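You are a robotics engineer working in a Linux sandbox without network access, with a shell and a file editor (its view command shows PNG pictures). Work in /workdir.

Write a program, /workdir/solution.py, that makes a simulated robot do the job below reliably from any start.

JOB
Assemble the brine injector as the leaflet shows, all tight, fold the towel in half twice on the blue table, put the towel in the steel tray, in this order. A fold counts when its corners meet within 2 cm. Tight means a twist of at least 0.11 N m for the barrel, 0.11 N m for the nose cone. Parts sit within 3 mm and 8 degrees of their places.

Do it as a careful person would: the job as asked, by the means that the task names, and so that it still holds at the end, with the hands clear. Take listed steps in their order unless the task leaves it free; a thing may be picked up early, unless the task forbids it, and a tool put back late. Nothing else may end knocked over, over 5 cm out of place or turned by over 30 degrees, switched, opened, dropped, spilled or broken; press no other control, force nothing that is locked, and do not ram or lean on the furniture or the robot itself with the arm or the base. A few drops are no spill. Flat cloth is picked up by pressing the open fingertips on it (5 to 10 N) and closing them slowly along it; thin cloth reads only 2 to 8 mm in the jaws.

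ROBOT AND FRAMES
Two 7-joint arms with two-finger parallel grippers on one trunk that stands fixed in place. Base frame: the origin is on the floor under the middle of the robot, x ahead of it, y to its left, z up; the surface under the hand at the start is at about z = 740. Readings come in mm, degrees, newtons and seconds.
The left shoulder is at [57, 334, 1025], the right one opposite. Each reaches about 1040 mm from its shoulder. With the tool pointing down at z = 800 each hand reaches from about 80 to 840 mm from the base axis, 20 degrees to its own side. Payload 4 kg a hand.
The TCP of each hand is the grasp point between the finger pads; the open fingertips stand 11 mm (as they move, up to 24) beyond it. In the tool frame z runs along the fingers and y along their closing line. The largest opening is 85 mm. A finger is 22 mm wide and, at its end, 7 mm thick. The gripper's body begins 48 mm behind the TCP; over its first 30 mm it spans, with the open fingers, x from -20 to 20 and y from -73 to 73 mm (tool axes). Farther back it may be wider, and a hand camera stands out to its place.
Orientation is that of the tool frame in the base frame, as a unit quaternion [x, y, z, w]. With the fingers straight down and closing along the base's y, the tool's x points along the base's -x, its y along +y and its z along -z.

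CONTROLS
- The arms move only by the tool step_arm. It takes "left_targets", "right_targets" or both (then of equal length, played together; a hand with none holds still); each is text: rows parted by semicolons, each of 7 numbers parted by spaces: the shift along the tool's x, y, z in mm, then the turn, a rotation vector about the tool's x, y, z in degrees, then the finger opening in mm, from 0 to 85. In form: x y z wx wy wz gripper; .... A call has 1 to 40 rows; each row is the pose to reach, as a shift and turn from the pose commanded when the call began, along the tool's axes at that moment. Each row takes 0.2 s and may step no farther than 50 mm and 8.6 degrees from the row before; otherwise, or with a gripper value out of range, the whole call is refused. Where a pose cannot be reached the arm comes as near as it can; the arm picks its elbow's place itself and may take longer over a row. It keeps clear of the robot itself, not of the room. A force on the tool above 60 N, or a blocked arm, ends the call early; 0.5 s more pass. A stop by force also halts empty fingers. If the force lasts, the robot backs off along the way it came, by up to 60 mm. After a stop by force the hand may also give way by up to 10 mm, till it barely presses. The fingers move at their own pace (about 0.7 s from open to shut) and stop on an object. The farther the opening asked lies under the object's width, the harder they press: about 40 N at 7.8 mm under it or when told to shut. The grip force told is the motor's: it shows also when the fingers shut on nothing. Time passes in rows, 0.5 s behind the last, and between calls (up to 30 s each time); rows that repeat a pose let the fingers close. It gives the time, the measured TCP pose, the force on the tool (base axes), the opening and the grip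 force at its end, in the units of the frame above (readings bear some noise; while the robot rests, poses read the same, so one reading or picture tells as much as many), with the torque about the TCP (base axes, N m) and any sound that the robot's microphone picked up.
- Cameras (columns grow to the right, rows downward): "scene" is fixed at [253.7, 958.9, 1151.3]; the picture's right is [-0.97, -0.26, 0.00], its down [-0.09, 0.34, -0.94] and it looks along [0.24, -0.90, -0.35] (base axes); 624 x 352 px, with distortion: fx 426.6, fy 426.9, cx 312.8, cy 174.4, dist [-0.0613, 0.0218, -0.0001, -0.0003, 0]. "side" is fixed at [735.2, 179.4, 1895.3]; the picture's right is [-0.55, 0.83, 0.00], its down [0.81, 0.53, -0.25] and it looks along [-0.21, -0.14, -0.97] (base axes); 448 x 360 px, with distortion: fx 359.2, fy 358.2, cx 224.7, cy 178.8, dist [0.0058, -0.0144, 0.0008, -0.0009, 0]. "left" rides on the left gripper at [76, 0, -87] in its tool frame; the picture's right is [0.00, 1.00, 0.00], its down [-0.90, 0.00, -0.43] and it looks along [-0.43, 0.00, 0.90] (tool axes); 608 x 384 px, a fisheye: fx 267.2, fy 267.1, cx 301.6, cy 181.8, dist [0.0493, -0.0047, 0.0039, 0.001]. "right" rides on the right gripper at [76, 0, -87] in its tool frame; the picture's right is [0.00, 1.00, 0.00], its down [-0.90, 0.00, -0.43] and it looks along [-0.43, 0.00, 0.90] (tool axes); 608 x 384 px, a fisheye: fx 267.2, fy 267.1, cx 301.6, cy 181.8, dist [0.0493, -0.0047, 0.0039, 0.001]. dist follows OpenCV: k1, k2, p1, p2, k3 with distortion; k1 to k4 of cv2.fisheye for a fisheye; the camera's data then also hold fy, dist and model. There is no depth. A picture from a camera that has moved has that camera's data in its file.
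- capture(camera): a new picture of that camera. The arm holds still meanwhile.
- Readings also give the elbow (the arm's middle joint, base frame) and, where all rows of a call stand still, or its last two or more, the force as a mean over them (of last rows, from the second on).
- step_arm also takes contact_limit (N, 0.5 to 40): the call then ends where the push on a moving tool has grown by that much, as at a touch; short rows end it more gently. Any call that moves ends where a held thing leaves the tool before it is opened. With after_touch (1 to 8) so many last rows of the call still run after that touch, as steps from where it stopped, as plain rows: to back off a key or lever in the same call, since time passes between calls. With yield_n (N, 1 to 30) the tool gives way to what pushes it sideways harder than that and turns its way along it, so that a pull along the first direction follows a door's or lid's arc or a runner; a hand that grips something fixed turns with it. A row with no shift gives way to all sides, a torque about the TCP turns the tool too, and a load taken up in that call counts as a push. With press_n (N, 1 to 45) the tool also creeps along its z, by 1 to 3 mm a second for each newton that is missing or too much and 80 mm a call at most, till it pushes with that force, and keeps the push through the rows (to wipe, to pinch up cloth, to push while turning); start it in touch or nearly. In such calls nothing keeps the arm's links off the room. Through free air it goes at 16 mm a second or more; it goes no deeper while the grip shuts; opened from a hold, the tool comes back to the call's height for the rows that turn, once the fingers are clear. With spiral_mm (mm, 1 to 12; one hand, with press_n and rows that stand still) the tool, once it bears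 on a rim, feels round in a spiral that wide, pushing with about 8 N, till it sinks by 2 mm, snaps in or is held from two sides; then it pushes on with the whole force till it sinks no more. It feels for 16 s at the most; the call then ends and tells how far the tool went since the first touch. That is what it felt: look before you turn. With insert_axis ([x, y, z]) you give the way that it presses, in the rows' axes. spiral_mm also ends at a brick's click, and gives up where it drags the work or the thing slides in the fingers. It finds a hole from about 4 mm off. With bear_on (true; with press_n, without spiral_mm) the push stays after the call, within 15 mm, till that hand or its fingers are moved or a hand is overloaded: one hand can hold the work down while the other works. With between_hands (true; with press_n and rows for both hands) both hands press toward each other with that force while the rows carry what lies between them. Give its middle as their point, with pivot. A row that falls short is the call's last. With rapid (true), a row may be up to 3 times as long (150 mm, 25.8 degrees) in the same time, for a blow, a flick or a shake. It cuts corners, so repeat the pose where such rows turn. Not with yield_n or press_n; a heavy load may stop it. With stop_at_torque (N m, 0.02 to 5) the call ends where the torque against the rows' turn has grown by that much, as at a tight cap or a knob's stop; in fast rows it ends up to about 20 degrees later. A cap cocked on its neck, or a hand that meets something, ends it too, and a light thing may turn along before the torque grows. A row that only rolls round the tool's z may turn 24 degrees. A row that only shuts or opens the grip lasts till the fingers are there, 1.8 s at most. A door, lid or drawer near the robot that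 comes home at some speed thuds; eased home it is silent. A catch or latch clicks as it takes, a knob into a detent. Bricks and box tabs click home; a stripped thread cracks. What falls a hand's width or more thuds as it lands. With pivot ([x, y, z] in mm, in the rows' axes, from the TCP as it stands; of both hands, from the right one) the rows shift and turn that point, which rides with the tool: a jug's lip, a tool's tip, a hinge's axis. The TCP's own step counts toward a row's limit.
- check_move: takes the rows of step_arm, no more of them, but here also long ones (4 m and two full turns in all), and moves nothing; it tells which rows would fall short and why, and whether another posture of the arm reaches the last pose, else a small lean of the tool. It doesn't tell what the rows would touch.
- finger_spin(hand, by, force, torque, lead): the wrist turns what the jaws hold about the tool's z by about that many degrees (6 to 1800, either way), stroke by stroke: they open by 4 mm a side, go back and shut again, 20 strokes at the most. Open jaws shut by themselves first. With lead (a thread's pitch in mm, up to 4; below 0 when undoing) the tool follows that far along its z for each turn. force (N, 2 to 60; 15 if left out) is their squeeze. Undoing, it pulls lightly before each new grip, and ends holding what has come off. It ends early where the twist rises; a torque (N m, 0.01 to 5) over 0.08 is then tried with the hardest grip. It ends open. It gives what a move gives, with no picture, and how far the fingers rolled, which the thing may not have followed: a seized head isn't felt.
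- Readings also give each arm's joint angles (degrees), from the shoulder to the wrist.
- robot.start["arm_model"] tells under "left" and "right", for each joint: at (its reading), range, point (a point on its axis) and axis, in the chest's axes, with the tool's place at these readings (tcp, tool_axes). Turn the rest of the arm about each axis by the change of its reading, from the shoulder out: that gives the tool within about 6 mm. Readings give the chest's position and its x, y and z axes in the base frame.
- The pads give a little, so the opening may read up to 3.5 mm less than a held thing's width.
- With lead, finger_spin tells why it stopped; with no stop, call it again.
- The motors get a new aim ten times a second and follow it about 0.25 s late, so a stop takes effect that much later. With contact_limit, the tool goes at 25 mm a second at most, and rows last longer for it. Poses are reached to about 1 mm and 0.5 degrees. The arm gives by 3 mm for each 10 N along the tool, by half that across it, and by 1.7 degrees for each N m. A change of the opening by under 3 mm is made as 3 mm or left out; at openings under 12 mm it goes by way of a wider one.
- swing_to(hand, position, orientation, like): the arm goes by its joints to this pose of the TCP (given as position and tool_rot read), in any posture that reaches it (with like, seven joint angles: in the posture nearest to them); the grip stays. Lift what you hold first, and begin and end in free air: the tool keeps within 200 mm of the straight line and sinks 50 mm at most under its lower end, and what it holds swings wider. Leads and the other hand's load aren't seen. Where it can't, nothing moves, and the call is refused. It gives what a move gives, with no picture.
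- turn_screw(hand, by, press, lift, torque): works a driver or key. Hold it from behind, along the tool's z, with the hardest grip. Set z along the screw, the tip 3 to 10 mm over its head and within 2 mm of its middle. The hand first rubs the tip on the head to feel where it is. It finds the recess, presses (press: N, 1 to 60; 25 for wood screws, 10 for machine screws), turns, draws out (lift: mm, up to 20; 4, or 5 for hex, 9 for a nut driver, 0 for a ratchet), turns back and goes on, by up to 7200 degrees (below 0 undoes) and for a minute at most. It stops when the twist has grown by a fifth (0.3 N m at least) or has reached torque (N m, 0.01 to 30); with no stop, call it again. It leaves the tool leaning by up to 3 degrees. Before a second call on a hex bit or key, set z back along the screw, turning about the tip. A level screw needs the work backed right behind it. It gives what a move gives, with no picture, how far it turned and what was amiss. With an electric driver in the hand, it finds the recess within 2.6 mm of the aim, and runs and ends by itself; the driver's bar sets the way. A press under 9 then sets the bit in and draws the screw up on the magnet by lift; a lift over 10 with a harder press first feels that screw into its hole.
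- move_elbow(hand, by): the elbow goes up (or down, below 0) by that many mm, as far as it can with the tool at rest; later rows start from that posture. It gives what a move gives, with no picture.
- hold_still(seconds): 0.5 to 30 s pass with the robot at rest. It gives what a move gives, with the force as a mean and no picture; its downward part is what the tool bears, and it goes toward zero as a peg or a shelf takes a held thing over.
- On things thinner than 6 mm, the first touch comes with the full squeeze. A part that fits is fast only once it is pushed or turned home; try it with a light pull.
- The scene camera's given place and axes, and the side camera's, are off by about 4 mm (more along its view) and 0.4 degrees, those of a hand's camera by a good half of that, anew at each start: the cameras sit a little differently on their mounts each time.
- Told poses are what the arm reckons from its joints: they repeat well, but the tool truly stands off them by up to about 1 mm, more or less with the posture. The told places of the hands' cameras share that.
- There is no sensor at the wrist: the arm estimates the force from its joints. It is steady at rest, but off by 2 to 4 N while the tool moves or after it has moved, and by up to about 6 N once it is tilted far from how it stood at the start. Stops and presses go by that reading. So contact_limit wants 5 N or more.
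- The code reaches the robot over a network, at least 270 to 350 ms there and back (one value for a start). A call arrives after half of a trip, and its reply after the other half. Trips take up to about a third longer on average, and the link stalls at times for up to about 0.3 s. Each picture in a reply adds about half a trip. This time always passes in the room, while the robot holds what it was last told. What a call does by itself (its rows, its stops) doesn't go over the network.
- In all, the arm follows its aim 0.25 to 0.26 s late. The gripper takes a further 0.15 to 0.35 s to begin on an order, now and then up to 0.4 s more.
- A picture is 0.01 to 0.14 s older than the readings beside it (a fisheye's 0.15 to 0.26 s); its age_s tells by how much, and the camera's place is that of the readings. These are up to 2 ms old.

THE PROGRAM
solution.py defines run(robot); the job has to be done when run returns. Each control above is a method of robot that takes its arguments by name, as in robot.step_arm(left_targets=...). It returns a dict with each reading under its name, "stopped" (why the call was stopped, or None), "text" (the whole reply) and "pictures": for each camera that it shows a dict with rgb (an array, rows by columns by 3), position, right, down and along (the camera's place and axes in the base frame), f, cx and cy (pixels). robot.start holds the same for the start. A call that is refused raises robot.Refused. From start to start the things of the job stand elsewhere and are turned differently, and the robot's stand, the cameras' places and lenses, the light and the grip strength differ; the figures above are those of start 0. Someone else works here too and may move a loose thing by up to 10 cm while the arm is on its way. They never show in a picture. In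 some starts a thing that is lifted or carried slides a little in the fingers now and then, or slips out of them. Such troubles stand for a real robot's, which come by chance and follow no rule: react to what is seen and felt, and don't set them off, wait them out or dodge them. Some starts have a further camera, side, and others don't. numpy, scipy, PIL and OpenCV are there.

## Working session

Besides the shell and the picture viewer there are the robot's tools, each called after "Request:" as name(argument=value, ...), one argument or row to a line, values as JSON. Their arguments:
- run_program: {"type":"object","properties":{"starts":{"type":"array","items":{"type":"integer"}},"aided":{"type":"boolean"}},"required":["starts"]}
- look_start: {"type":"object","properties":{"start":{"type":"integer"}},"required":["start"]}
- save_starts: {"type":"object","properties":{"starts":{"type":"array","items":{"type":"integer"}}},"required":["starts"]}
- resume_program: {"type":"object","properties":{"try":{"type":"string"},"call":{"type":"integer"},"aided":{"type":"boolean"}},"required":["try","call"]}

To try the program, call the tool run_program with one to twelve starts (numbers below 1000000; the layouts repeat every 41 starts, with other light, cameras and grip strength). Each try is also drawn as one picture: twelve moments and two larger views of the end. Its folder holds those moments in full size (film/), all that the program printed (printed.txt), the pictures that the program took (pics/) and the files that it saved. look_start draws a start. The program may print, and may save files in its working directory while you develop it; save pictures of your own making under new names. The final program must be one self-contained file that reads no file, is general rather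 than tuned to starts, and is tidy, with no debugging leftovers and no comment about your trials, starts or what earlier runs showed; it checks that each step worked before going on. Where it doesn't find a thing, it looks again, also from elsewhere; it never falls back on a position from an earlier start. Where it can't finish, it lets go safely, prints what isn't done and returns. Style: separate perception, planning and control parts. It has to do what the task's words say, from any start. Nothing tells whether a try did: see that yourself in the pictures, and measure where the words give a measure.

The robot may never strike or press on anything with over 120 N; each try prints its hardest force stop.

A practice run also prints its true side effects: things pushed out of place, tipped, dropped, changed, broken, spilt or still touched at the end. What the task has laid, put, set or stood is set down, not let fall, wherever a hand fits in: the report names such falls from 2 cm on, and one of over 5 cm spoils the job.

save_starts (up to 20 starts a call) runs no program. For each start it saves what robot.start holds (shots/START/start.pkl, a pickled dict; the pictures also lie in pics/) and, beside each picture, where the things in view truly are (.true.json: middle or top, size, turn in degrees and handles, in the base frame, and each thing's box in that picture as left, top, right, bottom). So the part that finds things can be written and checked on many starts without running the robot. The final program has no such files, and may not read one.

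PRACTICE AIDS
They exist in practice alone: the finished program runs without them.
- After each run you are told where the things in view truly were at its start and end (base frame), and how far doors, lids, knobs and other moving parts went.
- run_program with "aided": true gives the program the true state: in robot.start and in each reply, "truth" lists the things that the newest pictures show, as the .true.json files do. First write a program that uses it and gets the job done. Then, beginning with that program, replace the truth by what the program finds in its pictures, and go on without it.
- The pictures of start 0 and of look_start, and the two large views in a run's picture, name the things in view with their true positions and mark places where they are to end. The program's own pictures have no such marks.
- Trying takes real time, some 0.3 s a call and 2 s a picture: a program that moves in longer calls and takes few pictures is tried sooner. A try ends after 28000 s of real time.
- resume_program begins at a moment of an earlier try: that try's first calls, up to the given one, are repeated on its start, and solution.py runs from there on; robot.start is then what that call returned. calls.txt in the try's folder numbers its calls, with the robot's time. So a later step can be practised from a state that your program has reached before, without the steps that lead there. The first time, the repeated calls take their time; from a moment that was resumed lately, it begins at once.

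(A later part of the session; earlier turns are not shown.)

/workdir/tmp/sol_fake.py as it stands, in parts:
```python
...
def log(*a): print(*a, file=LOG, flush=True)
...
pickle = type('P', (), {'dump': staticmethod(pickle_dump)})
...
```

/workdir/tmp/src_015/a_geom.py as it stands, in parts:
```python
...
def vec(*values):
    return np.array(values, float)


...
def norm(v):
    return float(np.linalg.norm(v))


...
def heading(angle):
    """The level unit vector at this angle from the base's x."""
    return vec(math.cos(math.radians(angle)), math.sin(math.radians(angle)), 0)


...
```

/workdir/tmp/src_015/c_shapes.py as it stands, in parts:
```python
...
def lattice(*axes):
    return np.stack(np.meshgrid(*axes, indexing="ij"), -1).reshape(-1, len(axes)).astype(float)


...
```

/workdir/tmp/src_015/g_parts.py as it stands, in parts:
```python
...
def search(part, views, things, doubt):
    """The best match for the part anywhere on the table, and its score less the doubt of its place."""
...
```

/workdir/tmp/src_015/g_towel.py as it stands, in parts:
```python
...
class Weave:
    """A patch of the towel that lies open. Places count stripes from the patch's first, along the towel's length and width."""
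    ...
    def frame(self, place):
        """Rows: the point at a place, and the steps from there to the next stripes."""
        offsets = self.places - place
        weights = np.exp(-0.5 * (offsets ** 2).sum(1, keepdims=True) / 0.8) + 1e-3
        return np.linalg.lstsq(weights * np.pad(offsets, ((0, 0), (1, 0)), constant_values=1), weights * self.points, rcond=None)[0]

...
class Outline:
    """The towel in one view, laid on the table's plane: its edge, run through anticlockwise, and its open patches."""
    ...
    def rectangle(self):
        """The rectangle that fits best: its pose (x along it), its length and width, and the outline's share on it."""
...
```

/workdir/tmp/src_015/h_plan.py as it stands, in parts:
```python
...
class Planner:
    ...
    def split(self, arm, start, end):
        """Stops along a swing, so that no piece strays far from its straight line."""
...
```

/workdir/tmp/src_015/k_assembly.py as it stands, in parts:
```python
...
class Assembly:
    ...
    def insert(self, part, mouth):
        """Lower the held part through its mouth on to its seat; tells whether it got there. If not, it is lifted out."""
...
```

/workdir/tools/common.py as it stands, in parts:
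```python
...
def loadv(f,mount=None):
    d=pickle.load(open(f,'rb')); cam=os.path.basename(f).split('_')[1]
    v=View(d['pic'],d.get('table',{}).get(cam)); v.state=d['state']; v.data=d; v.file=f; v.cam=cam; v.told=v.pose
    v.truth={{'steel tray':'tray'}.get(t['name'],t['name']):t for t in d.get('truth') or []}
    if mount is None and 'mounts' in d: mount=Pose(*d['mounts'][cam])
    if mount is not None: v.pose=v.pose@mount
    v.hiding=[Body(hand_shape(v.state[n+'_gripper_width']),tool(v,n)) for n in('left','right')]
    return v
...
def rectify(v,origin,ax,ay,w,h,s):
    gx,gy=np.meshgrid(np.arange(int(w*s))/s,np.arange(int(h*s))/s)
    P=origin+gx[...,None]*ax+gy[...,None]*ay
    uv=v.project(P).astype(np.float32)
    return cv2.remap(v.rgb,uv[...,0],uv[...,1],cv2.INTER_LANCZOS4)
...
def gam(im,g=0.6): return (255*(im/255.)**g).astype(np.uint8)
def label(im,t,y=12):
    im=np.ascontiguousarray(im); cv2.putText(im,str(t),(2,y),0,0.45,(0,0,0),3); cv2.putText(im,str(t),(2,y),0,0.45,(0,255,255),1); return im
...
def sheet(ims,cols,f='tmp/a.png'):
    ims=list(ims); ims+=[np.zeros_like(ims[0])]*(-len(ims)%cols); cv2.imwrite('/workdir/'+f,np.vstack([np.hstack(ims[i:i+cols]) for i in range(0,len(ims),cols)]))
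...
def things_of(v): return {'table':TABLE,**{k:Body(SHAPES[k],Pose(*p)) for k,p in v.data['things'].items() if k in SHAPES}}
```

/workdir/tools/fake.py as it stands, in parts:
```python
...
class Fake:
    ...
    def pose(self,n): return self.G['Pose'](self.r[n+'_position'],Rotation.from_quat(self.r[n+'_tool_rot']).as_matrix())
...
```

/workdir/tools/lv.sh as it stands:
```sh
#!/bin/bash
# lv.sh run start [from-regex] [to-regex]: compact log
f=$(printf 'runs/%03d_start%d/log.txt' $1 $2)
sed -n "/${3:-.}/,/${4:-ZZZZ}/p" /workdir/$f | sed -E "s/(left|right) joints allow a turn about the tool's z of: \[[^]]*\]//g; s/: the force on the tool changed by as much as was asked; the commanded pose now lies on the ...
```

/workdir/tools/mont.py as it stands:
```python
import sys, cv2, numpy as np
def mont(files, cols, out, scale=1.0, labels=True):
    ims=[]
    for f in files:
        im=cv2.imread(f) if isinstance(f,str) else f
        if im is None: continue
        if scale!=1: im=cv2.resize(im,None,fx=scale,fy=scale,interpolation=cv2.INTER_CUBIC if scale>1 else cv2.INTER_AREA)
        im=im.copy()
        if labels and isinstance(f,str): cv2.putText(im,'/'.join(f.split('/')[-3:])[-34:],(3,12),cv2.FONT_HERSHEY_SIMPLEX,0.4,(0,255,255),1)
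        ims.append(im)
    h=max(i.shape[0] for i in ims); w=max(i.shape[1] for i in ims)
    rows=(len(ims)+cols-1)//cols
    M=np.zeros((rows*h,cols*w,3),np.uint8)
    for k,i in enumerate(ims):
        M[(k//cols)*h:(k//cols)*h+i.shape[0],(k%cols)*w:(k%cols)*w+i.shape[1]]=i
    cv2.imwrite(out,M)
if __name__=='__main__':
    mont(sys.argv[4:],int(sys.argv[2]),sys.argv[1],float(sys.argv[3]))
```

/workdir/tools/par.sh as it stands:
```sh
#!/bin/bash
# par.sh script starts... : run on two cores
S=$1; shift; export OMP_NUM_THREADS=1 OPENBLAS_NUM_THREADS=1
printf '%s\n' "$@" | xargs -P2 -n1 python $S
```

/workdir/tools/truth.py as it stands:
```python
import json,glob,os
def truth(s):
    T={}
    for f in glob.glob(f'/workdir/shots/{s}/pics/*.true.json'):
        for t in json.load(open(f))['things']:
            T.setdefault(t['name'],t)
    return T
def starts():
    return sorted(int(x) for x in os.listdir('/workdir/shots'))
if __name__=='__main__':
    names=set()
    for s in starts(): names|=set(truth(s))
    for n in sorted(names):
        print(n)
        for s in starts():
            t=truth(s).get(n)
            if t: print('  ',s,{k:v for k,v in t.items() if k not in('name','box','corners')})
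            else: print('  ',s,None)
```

View /workdir/tmp/a.png

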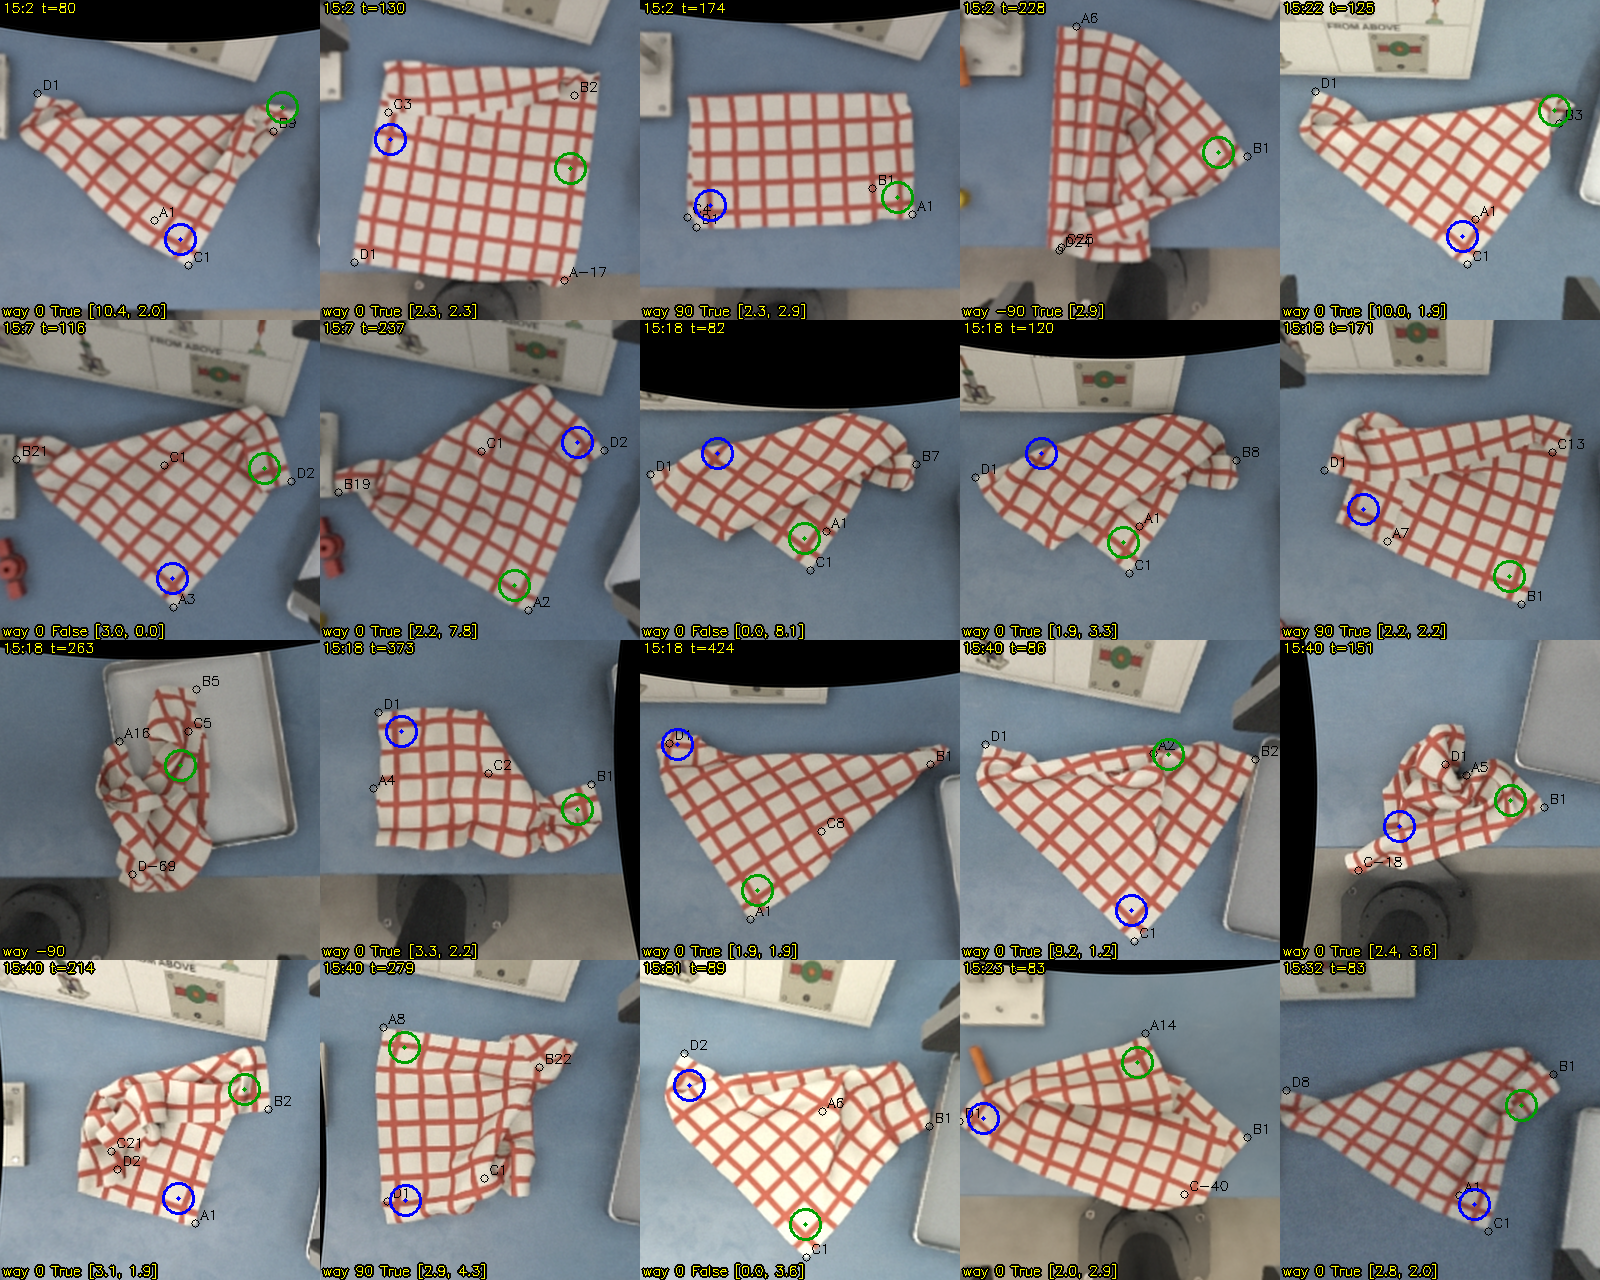

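```bash
cd /workdir; tools/lv.sh 15 18 "LOOK t=171" "LOOK t=281" | cut -c1-330; ls runs/015_start18/film | head -20; cat runs/015_start18/printed.txt
```

```text
LOOK t=171 folds 0 area 0.58 rect 301 215 0.54 weaves [(14, [4, 5], [[0.8, 0.0], [0.6, 0.0]]), (2, [2, 1], [[0.0, 0.0], [0.0, 0.1]])] own [[488, -10, 7], [404, -189, 1], [605, -227, 13], [584, 76, 1]] open 0.55 top 29.0 gaps [129, 197, 204, 246, 303, 320] 
CORNERS [(0.94, [406.0, -189.0]), (0.76, [515.0, 61.0]), (0.73, [585.0, 73.0]), (0.18, [645.0, -254.0])]
PLAN 4.4s optcost 25.2 fold [] span -216 drop 309 lean 30 front -24 way 90 [('right', 4.1, [437.0, -163.0, 767.0], 26), ('left', 6.3, [537.0, 27.0, 766.0], 14)] nips [[442.0, -172.0], [531.0, 24.0]]
 #53 check right hand would fall short: row 23, 24, 25, 26 (row 23: joint 6, 7 at its end (1 is at the shoulder); short by 2.0 mm and 46.0 degrees; another posture of the arm reaches the last pose)
 #54 swing_to t=185.0 r [ 437.1 -162.7 836.9] F[-0.4 0.6 1.8] w85.1 q146 dq 2
 #55 t=186.6 r [ 437.3 -162.6 837. ] F[-0.6 0.6 2. ] w50.3 rows 1 q0 
 #56 swing_to t=193.7 l [ 756.2 -32.9 1150.3] F[ 2.3 0.3 -0.3] w50.0 q100 dq 4
 #57 swing_to t=200.7 l [511.8 43. 886. ] F[0.1 1.3 1. ] w50.0 q107 dq 5
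 #58 swing_to t=201.9 l [537. 26.2 836. ] F[-1.4 2.3 1. ] w50.0 q6 dq 4
 #59 v010_left_pre.pkl
LIKE 0.8504377487872788
 #60 t=204.2 l [536.6 26.7 774.3] F[-0.4 1.7 0.6] w50.0 r [ 437.3 -163.1 774.7] F[ 0.3 -0.3 2.2] w50.3 rows 5 q7 
 #61 t=211.2 l [534.7 24.9 767.4] F[-0.8 -0.9 7.5] w2.2 r [ 439.7 -165.6 767.9] F[-0.3 1.7 6.3] w2.2 {'press_n': 7} rows 18 q1 
 #62 t=213.0 l [535.7 25.8 803.7] F[-2.6 -0.9 -3.2] w2.2 r [ 437.5 -163.5 804.6] F[ 0.9 2.8 -0.4] w2.2 rows 5 q4 
DRAW 2 True [2.2, 2.2]
 #63 t=216.9 l [ 442.3 -137.7 1069.3] F[-1.4 -0.6 -1.6] w2.2 r [ 548. -301.8 1071.7] F[-1.9 0.5 2.6] w2.2 rows 15 q117 
DRAW 3 True [2.2, 2.2]
 #64 t=218.6 l [ 437.5 -131.2 1069.5] F[-0.9 -0.1 -1.2] w2.2 r [ 553.4 -308.8 1072.1] F[-1.9 2. 3. ] w2.2 cl6 rows 16 q2 stopped in row 4 (left hand) TOUCH 
TAUT True 211
 #65 t=221.4 l [ 407.6 -334. 1109. ] F[ 1.6 2.4 -1.2] w2.2 r [ 601. -369.7 1113. ] F[-1. 0.3 1.2] w2.2 rows 12 q57 left hand out of reach, approached as far as the arm can: row 10 (row 10: the arm would meet the other arm; short by 18.0 mm and 5.0 degrees) 
DRAW 3 True [2.2, 2.2]
 #66 t=223.5 l [ 404.2 -357.6 1105.2] F[1.5 2.9 0.9] w2.2 r [ 605.3 -374.9 1106.7] F[-1.1 0.2 -0.4] w2.2 rows 38 q22 left hand out of reach, approached as far as the arm can: row 2 (row 2: the arm would meet the other arm; short by 4.0 mm and 1.0 degrees) 
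DRAW 5 True [2.2, 2.2]
 #67 t=227.5 l [ 408.7 -342. 1075. ] F[0.1 0.2 0.4] w50.3 r [ 610. -355.1 1084.2] F[-1.3 -1.2 1.5] w50.3 {'press_n': 5} rows 16 q10 
 #68 t=229.9 l [ 396.6 -315.9 1121.7] F[ 0.2 0.6 -2.4] w50.3 r [ 586.2 -330.2 1127.3] F[ 0.1 -0.6 1.1] w50.3 rows 6 q9 
 #69 swing_to t=232.3 l [ 320.4 -169.5 1231.9] F[ 2. -0.1 0.2] w50.3 q26 dq 1
 #70 swing_to t=236.4 l [ 480.2 98.9 1099.8] F[-0.6 2. -2.2] w50.3 q71 dq 2
 #71 swing_to t=241.4 l [ 636.8 42.6 1298.3] F[ 3.5 3.6 -0.7] w50.3 q72 dq 5
 #72 swing_to t=246.6 l [ 422.2 316.3 1060.1] F[-0.3 -1.8 -0.5] w50.3 q83 dq 3
 #73 check right hand would fall short: row 24, 25 (row 24: joint 6, 7 at its end (1 is at the shoulder); short by 4.0 mm and 90.0 degrees; another posture of the arm reaches the last pose)
 #74 swing_to t=257.3 r [ 458.4 -34.5 1101. ] F[-1.1 -1.8 1.2] w50.3 q187 dq 1
 #75 t=259.1 r [ 458.4 -34.5 1100.9] F[-1.2 -1.8 1.2] w85.1 rows 1 q0 
 #76 v011_right_inspect0.pkl
 #78 t=262.7 l [ 343.6 19.5 1059.8] F[-1.1 0. 0.2] w50.3 r [ 378.8 -333.9 1100.6] F[-1.8 0.2 0.2] w85.1 rows 9 q50 
 #79 v012_right_inspect0.pkl
LOOK t=263 folds 0 area 0.27 rect 186 127 0.64 weaves [(1, [1, 1], [[0.0, 0.0], [0.0, 0.0]])] own [[512, -308, 16], [583, -410, 5], [528, -399, 5], [320, -322, -69]] open 0.28 top 57.0 gaps [56, 93, 124, 210, 233, 287] 
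CORNERS [(0.54, [572.0, -406.0]), (0.18, [339.0, -306.0]), (0.17, [585.0, -371.0]), (0.16, [452.0, -272.0])]
PLAN 4.7s optcost 53.8 fold [] span 0 drop 403 lean 55 front -89 way -90 [('right', 2.6, [483.0, -389.0, 774.0], 0)] nips [[483.0, -389.0]]
 #81 t=272.1 l [ 343.6 549.9 1059.1] F[0. 0.4 0.1] w50.3 rows 14 q99 
 #82 swing_to t=274.9 r [ 482.8 -389.1 834.4] F[-1.3 -1.1 -0.3] w85.1 q40 dq 2
 #83 t=276.5 r [ 483.1 -389.2 834.4] F[-1.3 -0.9 -0.2] w50.3 rows 1 q0 
 #84 v013_right_pre.pkl
LIKE 0.4138589444491698
 #86 t=280.9 l [ 369.7 18.6 1060.5] F[ 0.1 0.2 -1.4] w50.3 r [ 404.4 -351.2 1101. ] F[-1.2 -2.2 0. ] w85.1 rows 14 q99 
 #87 v014_right_inspect0.pkl
LOOK t=281 folds 0 area 0.27 rect 214 126 0.64 weaves [(1, [1, 1], [[0.0, 0.0], [0.0, 0.0]])] own [[512, -308, 16], [583, -410, 5], [528, -399, 5], [320, -322, -69]] open 0.28 top 57.0 gaps [56, 93, 124, 210, 233, 287] 
00_0s.png
01_25s.png
02_56s.png
03_78s.png
04_106s.png
05_139s.png
06_185s.png
07_224s.png
08_272s.png
09_322s.png
10_418s.png
11_472s.png
time up
```

```bash
cd /workdir; cat tools/common.py | head -70; cat tmp/oc.py; sed -n 1,101p src/a_geom.py
```

```text
import sys,glob,pickle,json,os,time
sys.path.insert(0,'/workdir/src'); sys.path.insert(0,'/workdir/tools')
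for _f in sorted(glob.glob('/workdir/src/*.py')): exec(compile(open(_f).read(),_f,'exec'))
from mont import mont
from truth import truth,starts
np.set_printoptions(precision=2,suppress=True,linewidth=170)
I=Pose(np.zeros(3))
def tool(v,n): return Pose(v.state[n+'_position'],Rotation.from_quat(v.state[n+'_tool_rot']).as_matrix())
def loadv(f,mount=None):
    d=pickle.load(open(f,'rb')); cam=os.path.basename(f).split('_')[1]
    v=View(d['pic'],d.get('table',{}).get(cam)); v.state=d['state']; v.data=d; v.file=f; v.cam=cam; v.told=v.pose
    v.truth={{'steel tray':'tray'}.get(t['name'],t['name']):t for t in d.get('truth') or []}
    if mount is None and 'mounts' in d: mount=Pose(*d['mounts'][cam])
    if mount is not None: v.pose=v.pose@mount
    v.hiding=[Body(hand_shape(v.state[n+'_gripper_width']),tool(v,n)) for n in('left','right')]
    return v
def files(run,s,tag='*',cam='*'): return sorted(glob.glob('/workdir/runs/%03d_start%d/v*_%s_%s.pkl'%(run,s,cam,tag.replace(' ','-'))))
def runstarts(run): return sorted(int(d.split('start')[1]) for d in glob.glob('/workdir/runs/%03d_start*'%run))
def start_views(s,run=None):
    st=pickle.load(open(f'/workdir/shots/{s}/start.pkl' if run is None else '/workdir/runs/%03d_start%d/start.pkl'%(run,s),'rb'))
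    class Rb: start=st
    rig=Rig(Rb)
    return rig,[rig.view(a,st['pictures'][a.name]) for a in rig.arms]
def rectify(v,origin,ax,ay,w,h,s):
    gx,gy=np.meshgrid(np.arange(int(w*s))/s,np.arange(int(h*s))/s)
    P=origin+gx[...,None]*ax+gy[...,None]*ay
    uv=v.project(P).astype(np.float32)
    return cv2.remap(v.rgb,uv[...,0],uv[...,1],cv2.INTER_LANCZOS4)
def save(f,rgb): cv2.imwrite(f,np.ascontiguousarray(rgb[:,:,::-1]))
def grid(im,s,x0,y0,step=20):
    im=np.ascontiguousarray(im)
    for x in range(int(np.ceil(x0/step))*step,int(x0+im.shape[1]/s),step):
        cv2.line(im,(int((x-x0)*s),0),(int((x-x0)*s),im.shape[0]),(0,255,0),1); cv2.putText(im,str(x),(int((x-x0)*s)+2,10),0,0.4,(255,255,0))
    for y in range(int(np.ceil(y0/step))*step,int(y0+im.shape[0]/s),step):
        cv2.line(im,(0,int((y-y0)*s)),(im.shape[1],int((y-y0)*s)),(0,255,0),1); cv2.putText(im,str(y),(2,int((y-y0)*s)-2),0,0.4,(255,255,0))
    return im
def gam(im,g=0.6): return (255*(im/255.)**g).astype(np.uint8)
def label(im,t,y=12):
    im=np.ascontiguousarray(im); cv2.putText(im,str(t),(2,y),0,0.45,(0,0,0),3); cv2.putText(im,str(t),(2,y),0,0.45,(0,255,255),1); return im
def crop(v,p,half,size,g=0.75):
    """BGR crop round a 3D point, half = mm"""
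    c=v.project(p); h=half*v.focal[0]/norm(p-v.pose.p)
    gx,gy=np.meshgrid(*[np.linspace(-h,h,size)]*2)
    return np.ascontiguousarray(gam(cv2.remap(v.rgb,np.float32(gx+c[0]),np.float32(gy+c[1]),cv2.INTER_CUBIC),g)[:,:,::-1])
def draw(v,bodies,p,half,size,g=0.75):
    im=crop(v,p,half,size,g); c=v.project(p); h=half*v.focal[0]/norm(p-v.pose.p)
    for b in bodies:
        pts,_,_=outline(b.shape,b.pose,v.pose.p,(),half/25)
        for q in (v.project(pts)-c+h)*(size-1)/(2*h):
            x,y=q.round().astype(int)
            if 0<=x<size and 0<=y<size: im[y:y+2,x:x+2]=(0,255,0)
    return im
def overlay(s,scale=4,pad=14,size=None):
    pts=s.project(s.body.pose@s.local)
    if len(pts)==0: return np.zeros((50,50,3),np.uint8)
    lo=np.maximum(pts.min(0)-pad,0).astype(int); hi=(pts.max(0)+pad).astype(int)
    crop=gam(s.view.rgb,0.75)[lo[1]:hi[1],lo[0]:hi[0],::-1]
    if size: scale=size/max(crop.shape[:2])
    im=cv2.resize(crop,None,fx=scale,fy=scale,interpolation=cv2.INTER_CUBIC)
    for p,e,t in zip(pts,s.edges,s.trust):
        q=((p-lo+0.5)*scale-0.5).round().astype(int); cv2.circle(im,tuple(map(int,q)),1,(0,0,255),-1)
        if t>0.3: q=((e-lo+0.5)*scale-0.5).round().astype(int); cv2.circle(im,tuple(map(int,q)),1,(0,255,0),-1)
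    return im
def tune(build,d,free,reach=(4,3,2,1.5,1.5),verbose=True):
    """build(d) -> list of lists of sightings. Coordinate search on dims."""
    d=np.array(d,float)
    def cost(dd,r):
        num=den=0
        for S in build(dd):
            fit(S,(r,r))
# cache outlines of all inspect views
import sys; sys.path.insert(0,'tools')
from common import *
for a in sys.argv[1:]:
    run,s=map(int,a.split(':')); out=[]
    for f in files(run,s,'inspect*'):
        v=loadv(f)
        if 'towel' not in v.truth or 'things' not in v.data: continue
        t=v.truth['towel']; th=things_of(v)
        o=Outline(v,th,vec(*t['centre'][:2],740))
        if not o.area: continue
        w=o.weaves[0] if o.weaves else None
        d=dict(name='%d:%d:%s'%(run,s,os.path.basename(f)[1:4]),folds=int(f[-5]),points=o.points,free=o.free,normals=o.normals,area=o.area,corners=o.corners(),true=np.array(t['own_corners'],float),open=t['lies_open'],rect=[np.asarray(x) if i else (x.p,x.R) for i,x in enumerate(o.rectangle())])
        if w is not None:
            d.update(last=w.last,cells=len(w.cells),hems=w.hems,tips=np.array([w.frame(p)[0] for p in lattice((-.5,w.last[0]+.5),(-.5,w.last[1]+.5))]))
        out.append(d)
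    pickle.dump(out,open('tmp/oc_%d_%d.pkl'%(run,s),'wb'))
import contextlib
import copy
import dataclasses
import functools
import itertools
import math
import re

import cv2
import numpy as np
from scipy import ndimage, spatial
from scipy.spatial.transform import Rotation

# ---------------------------------------------------------------------------
# Geometry (millimetres and degrees throughout)
# ---------------------------------------------------------------------------

X, Y, Z = np.eye(3)


def vec(*values):
    return np.array(values, float)


def unit(v):
    v = np.asarray(v, float)
    return v / max(np.linalg.norm(v), 1e-12)


def norm(v):
    return float(np.linalg.norm(v))


def wrap(angle, period=360.0):
    return (angle + period / 2) % period - period / 2


def heading(angle):
    """The level unit vector at this angle from the base's x."""
    return vec(math.cos(math.radians(angle)), math.sin(math.radians(angle)), 0)


def bearing(v):
    return math.degrees(math.atan2(v[1], v[0]))


def turn(axis, angle):
    return Rotation.from_rotvec(unit(axis) * math.radians(angle)).as_matrix()


def rotvec(R):
    return Rotation.from_matrix(R).as_rotvec(degrees=True)


def from_rotvec(w):
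    return Rotation.from_rotvec(np.asarray(w, float), degrees=True).as_matrix()


def angle_between(a, b):
    return math.degrees(math.acos(np.clip(unit(a) @ unit(b), -1, 1)))


def align(a, b):
    """The least rotation that takes direction a to direction b."""
    axis = np.cross(unit(a), unit(b))
    return np.eye(3) if norm(axis) < 1e-9 else turn(axis, angle_between(a, b))


def down(yaw=0.0, pitch=0.0):
    """Tool orientation: fingers down, the camera looking towards yaw; pitch swings the fingers that way."""
    return turn(Z, yaw) @ turn(Y, -pitch) @ np.diag([-1.0, 1.0, -1.0])


class Pose:
    def __init__(self, p, R=None):
        self.p = np.array(p, float)
        self.R = np.eye(3) if R is None else np.array(R, float)

    def __matmul__(self, other):
        if isinstance(other, Pose):
            return Pose(self.p + self.R @ other.p, self.R @ other.R)
        return np.asarray(other, float) @ self.R.T + self.p

    def inverse(self):
        return Pose(-self.R.T @ self.p, self.R.T)

    def shifted(self, shift):
        return Pose(self.p + shift, self.R)

    def turned(self, R, about=None):
        about = self.p if about is None else about
        return Pose(about + R @ (self.p - about), R @ self.R)

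    def towards(self, other, share):
        w = rotvec(self.R.T @ other.R)
        return Pose(self.p + share * (other.p - self.p), self.R @ from_rotvec(share * w))

    def gap(self, other):
        """Distance and angle to another pose."""
        return norm(other.p - self.p), norm(rotvec(self.R.T @ other.R))
```

```bash
cd /workdir; cat > tmp/fc.py <<'E'
# cache fold views (outline + way + truth) for calibrating the fold measure
import sys; sys.path.insert(0,'tools')
from common import *
import re,ast
for a in sys.argv[1:]:
    run,s=map(int,a.split(':')); out=[]; plan=None; last=None; ok=False
    for l in open('runs/%03d_start%d/log.txt'%(run,s)):
        m=re.search(r'(v\d+_\w+_inspect\d.pkl)',l)
        if m: last=m[1]
        if l.startswith('PLAN'):
            m=re.search(r'fold \[(.*?)\] span (\S+) drop (\S+).*? front (\S+) way (\S+) ',l); plan=([float(x) for x in m[1].split()],float(m[5]))
        if l.startswith('DRAW 5'): ok='True' in l
        if l.startswith('LOOK'):
            if plan and plan[0] and ok:
                v=loadv('runs/%03d_start%d/'%(run,s)+last); t=v.truth['towel']
                o=Outline(v,things_of(v),vec(*t['centre'][:2],740))
                out.append(dict(name='%d:%d:%s'%(run,s,last[1:4]),file=v.file,sizes=plan[0],way=plan[1],true=np.array(t['own_corners'],float),points=o.points,free=o.free,normals=o.normals,area=o.area,
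                    weaves=[(w.points,w.places,w.cells,w.last) for w in o.weaves]))
            plan=None; ok=False
    pickle.dump(out,open('tmp/fc_%d_%d.pkl'%(run,s),'wb'))
E
tools/par.sh tmp/fc.py 14:11 14:12 14:16 14:2 14:22 14:4 14:5 14:7 14:8 15:22 15:23 15:38 15:40 15:7 15:81 | tail -5
cat > tmp/fv.py <<'E'
import sys; sys.path.insert(0,'tools')
from common import *
D=[d for f in sorted(glob.glob('tmp/fc_%s.pkl'%os.environ.get('G','*'))) for d in pickle.load(open(f,'rb'))]
ims=[]; size=int(os.environ.get('S',300))
for d in D:
    v=loadv(d['file']); c=d['points'].mean(0); half=190 if d['sizes'][0]>200 else 125; k=size/(2*half); u=heading(d['way']); w=heading(d['way']+90)
    im=np.ascontiguousarray(gam(rectify(v,c+half*u+half*w,-w,-u,2*half,2*half,k),0.9)[:size,:size,::-1])
    q=lambda p:(int((half-(p-c)@w)*k),int((half-(p-c)@u)*k))
    for p,f in zip(d['points'],d['free']): x,y=q(p); im[min(max(y,0),size-1),min(max(x,0),size-1)]=(0,200,0) if f else (0,0,255)
    for p in d['true']: cv2.circle(im,q(p),2,(255,0,0),-1)
    g=sorted(norm((a-b)[:2]) for a,b in itertools.combinations(d['true'],2))
    ims.append(label(im,'%s %s'%(d['name'],np.round(g[:2] if d['sizes'][0]>200 else g[-1:]))))
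sheet(ims,int(os.environ.get('C',6)))
E
rm -f tmp/a.png; python tmp/fv.py
```

```text
(no output)
```

View /workdir/tmp/a.png

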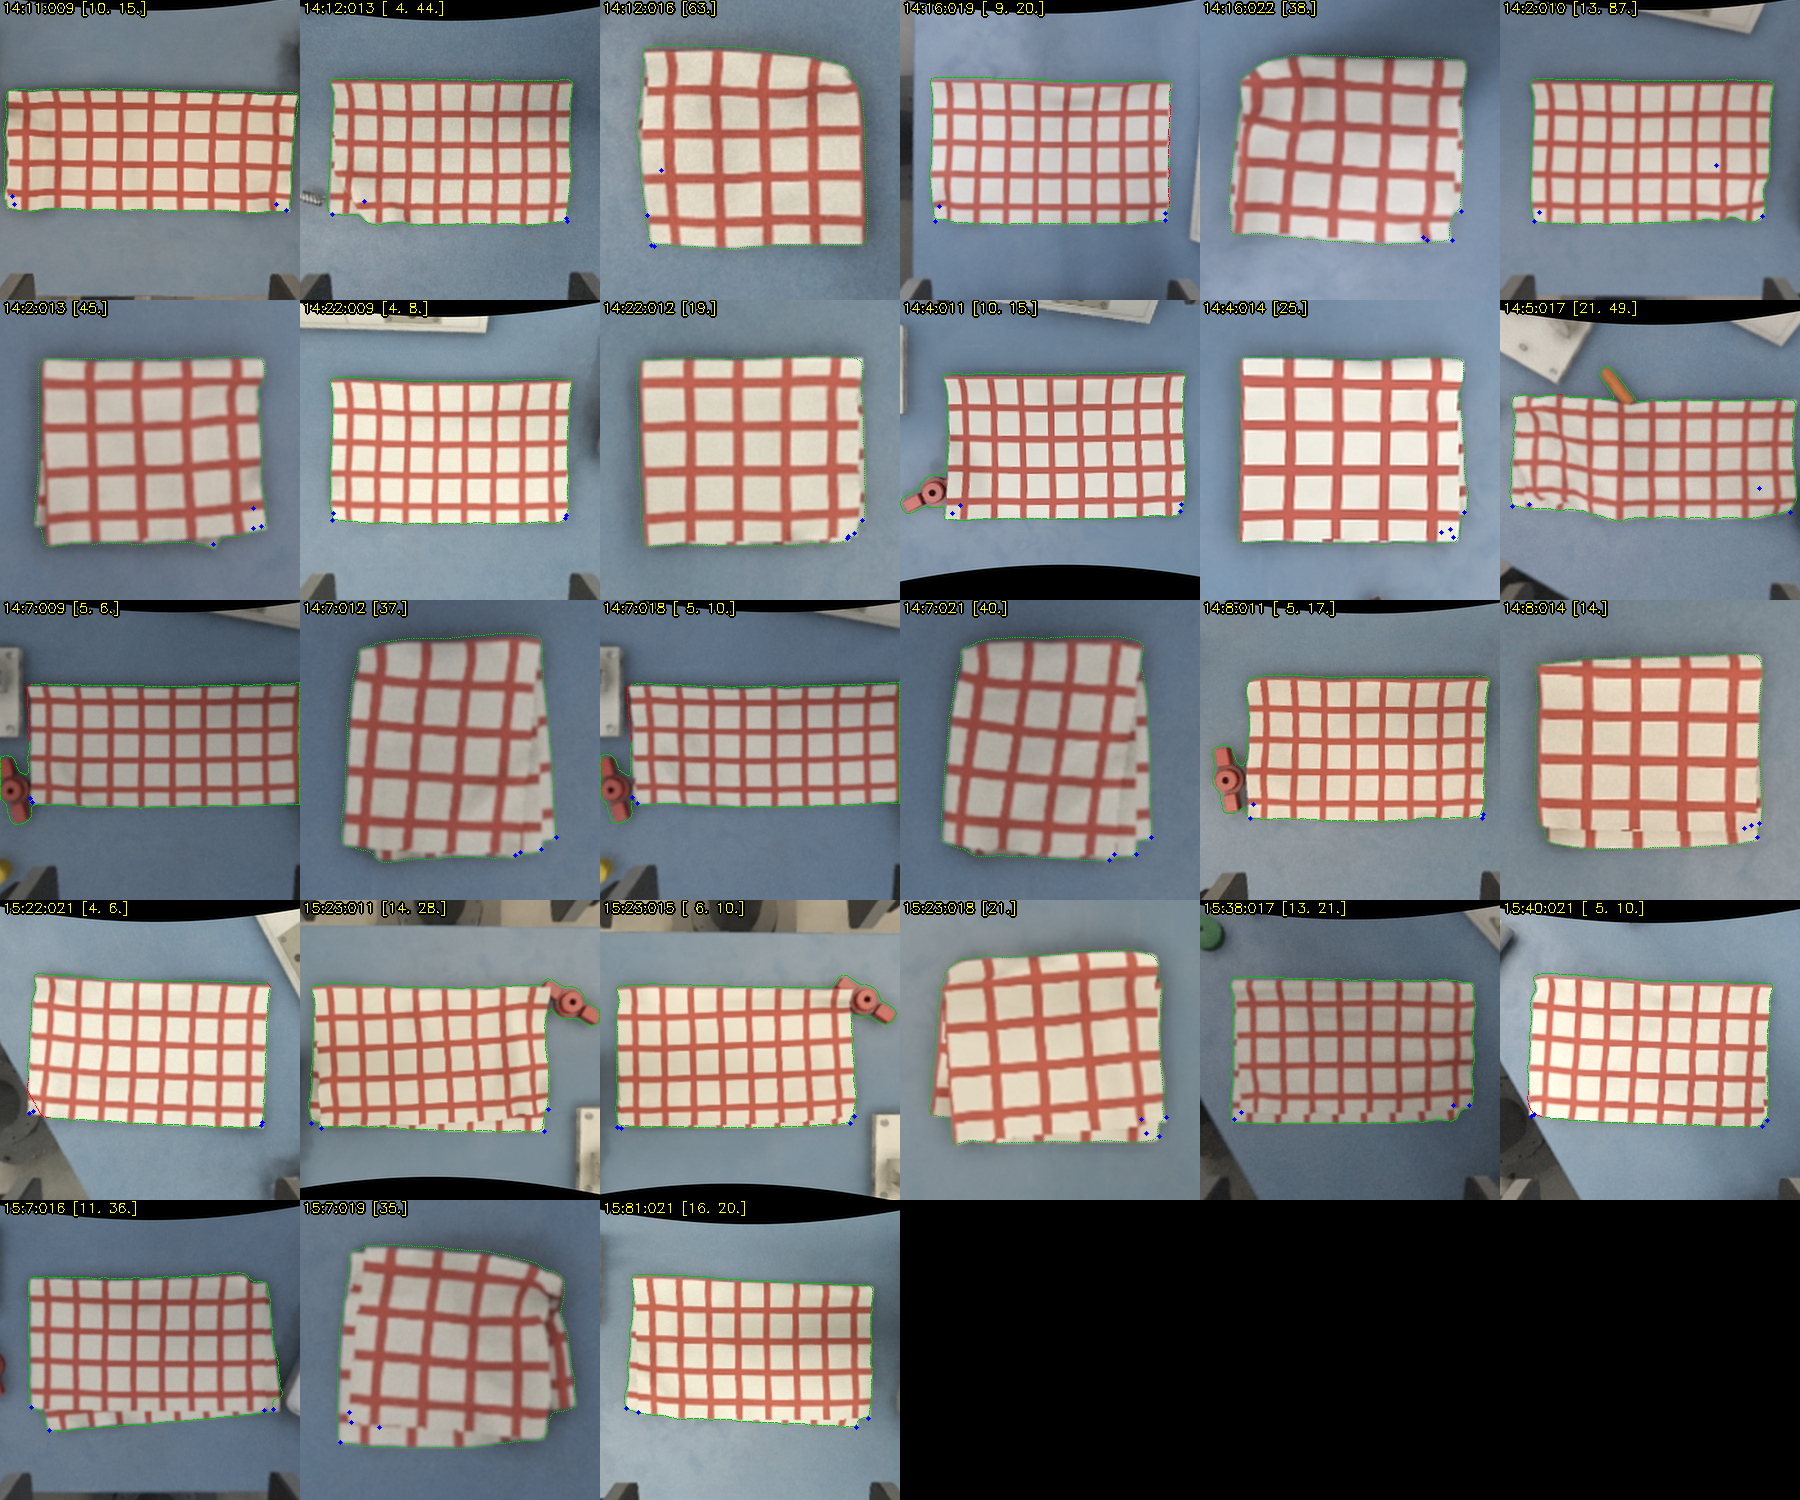

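```bash
cd /workdir; cat > tmp/fm.py <<'E'
import sys; sys.path.insert(0,'tools')
from common import *
D=[d for f in sorted(glob.glob('tmp/fc_%s.pkl'%os.environ.get('G','*'))) for d in pickle.load(open(f,'rb'))]
def mk(d):
    o=Outline.__new__(Outline); o.points,o.free,o.normals,o.area=d['points'],d['free'],d['normals'],d['area']; o.weaves=[]
    for w in d['weaves']:
        x=Weave.__new__(Weave); x.points,x.places,x.cells,x.last=w; o.weaves.append(x)
    return o
if __name__=='__main__':
  for d in sorted(D,key=lambda d:-d['sizes'][0]):
    o=mk(d); pose,L,W,share=o.rectangle(); spine,depth=d['sizes']; way=heading(d['way'])
    u,deep,wide=max(((s*pose.R[:,i],(L,W)[i],(W,L)[i]) for i in(0,1) for s in(1,-1)),key=lambda x:x[0]@way)
    R=np.array([u,np.cross(Z,u)]).T; P=(o.points-pose.p)@R; w=o.weaves[0]
    T=(np.array([w.frame(p)[0] for p in lattice(*((-.5,l+.5) for l in w.last))])-pose.p)@R
    U=[];F=[]
    for s in(1,-1):
        c=vec(-deep/2,s*wide/2); near=P[np.linalg.norm(P-c,axis=1)<40]
        if not len(near): near=c[None]
        U.append(vec(near[:,0].min(),s*(s*near[:,1]).max())); t=T[np.linalg.norm(T-c,axis=1).argmin()]
        F.append('dep %3.0f T %3.0f %3.0f blunt %2.0f'%(deep/2-U[-1][0]-depth,t[0]-U[-1][0],s*(U[-1][1]-t[1]),np.linalg.norm(P-U[-1],axis=1).min()))
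    g=sorted(norm((a-b)[:2]) for a,b in itertools.combinations(d['true'],2)); tr=(d['true']-pose.p)@R
    print('%-10s %3.0f gap %3.0f'%(d['name'],spine,g[1] if spine>200 else g[-1]),'rect %3.0f %3.0f %.2f'%(wide-spine,deep-depth,share),'open %3.0f'%(U[0][1]-U[1][1]-spine),'|',' | '.join(F),w.last.astype(int),len(w.cells))
E
python tmp/fm.py
```

```text
14:11:009  350 gap  15 rect  14   7 1.00 open  15 | dep  13 T   2   8 blunt  8 | dep   8 T   7   8 blunt  5 [8 3] 24
14:5:017   350 gap  49 rect   6   4 0.88 open  13 | dep  -7 T  10  14 blunt  7 | dep   2 T   2   5 blunt 12 [8 3] 21
14:7:009   350 gap   6 rect  13   8 0.86 open  50 | dep  28 T  31  41 blunt 15 | dep   8 T   6   4 blunt 12 [8 3] 24
14:7:018   350 gap  10 rect  14   8 0.86 open  53 | dep  24 T  30  46 blunt 13 | dep   7 T   6   6 blunt 16 [8 3] 24
14:12:013  290 gap  44 rect  13   8 1.00 open  16 | dep   0 T  -3  10 blunt  5 | dep   7 T   5   4 blunt  7 [3 7] 20
14:16:019  290 gap  20 rect  10   7 1.00 open  12 | dep   7 T   5   5 blunt  8 | dep   6 T   3   3 blunt  7 [3 7] 21
14:2:010   290 gap  87 rect  12   7 1.00 open   8 | dep   8 T   5   5 blunt  7 | dep   5 T   3   4 blunt  8 [3 7] 21
14:22:009  290 gap   8 rect  10   6 1.00 open  13 | dep   6 T   4   5 blunt  7 | dep   5 T   4   3 blunt  8 [3 7] 21
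14:4:011   290 gap  15 rect  11   8 0.88 open  47 | dep   8 T   4  37 blunt 14 | dep   8 T   3   5 blunt  9 [3 7] 21
14:8:011   290 gap  17 rect  11   5 0.86 open  43 | dep   5 T   7  34 blunt 10 | dep   5 T   5   7 blunt  7 [3 7] 21
15:22:021  290 gap   6 rect  10   8 0.99 open  11 | dep   6 T   6   1 blunt 18 | dep   9 T   5   4 blunt  5 [3 7] 21
15:23:011  290 gap  28 rect   8   5 0.85 open  13 | dep   7 T   3  19 blunt 10 | dep   5 T  28   3 blunt  8 [3 7] 21
15:23:015  290 gap  10 rect  10   5 0.87 open  15 | dep   6 T   2   8 blunt  6 | dep   1 T  13   4 blunt 10 [3 7] 21
15:38:017  290 gap  21 rect  15   7 0.99 open  18 | dep   8 T  19  16 blunt  4 | dep   4 T  18   5 blunt 18 [3 7] 21
15:40:021  290 gap  10 rect  12   9 1.00 open  15 | dep   7 T   6   1 blunt  9 | dep   8 T   3   9 blunt  9 [3 7] 21
15:7:016   290 gap  36 rect  19  10 0.97 open  30 | dep  13 T  33   4 blunt 21 | dep   5 T   8  23 blunt 14 [3 7] 21
15:81:021  290 gap  20 rect  16   4 1.00 open  23 | dep   3 T   4  18 blunt  8 | dep   6 T  16   1 blunt 15 [3 7] 21
14:12:016  175 gap  63 rect  13  21 0.95 open  12 | dep  22 T   5   7 blunt  8 | dep  21 T   3  24 blunt  4 [3 3] 9
14:16:022  175 gap  38 rect  16  10 0.98 open  19 | dep   8 T   6  -5 blunt  5 | dep   9 T   5  10 blunt 10 [4 3] 10
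14:2:013   175 gap  45 rect  10   9 1.00 open  18 | dep  10 T   5  31 blunt  8 | dep  12 T  15   4 blunt 13 [3 3] 9
14:22:012  175 gap  19 rect  13  11 1.00 open  13 | dep  11 T   7  21 blunt  3 | dep  12 T   7   9 blunt 12 [3 3] 9
14:4:014   175 gap  25 rect  13  10 1.00 open  18 | dep  10 T   6  22 blunt  2 | dep  10 T   5  10 blunt 10 [3 3] 9
14:8:014   175 gap  14 rect  12  14 1.00 open  15 | dep  14 T  20  22 blunt 12 | dep  14 T  13   8 blunt  9 [3 3] 9
15:23:018  175 gap  21 rect  14  12 0.98 open  21 | dep  14 T   7  40 blunt 19 | dep  13 T  21   0 blunt  9 [3 3] 9
15:7:019   175 gap  35 rect  16  22 0.92 open  23 | dep  23 T  22  10 blunt  5 | dep  15 T   4  28 blunt 24 [3 3] 9
14:7:012   145 gap  37 rect  27  10 0.98 open  33 | dep  12 T  19  -3 blunt 15 | dep  10 T   7  33 blunt 14 [3 3] 9
14:7:021   145 gap  40 rect  26   9 0.97 open  31 | dep   9 T  12  -4 blunt 12 | dep  11 T   9  35 blunt 16 [3 3] 9
```

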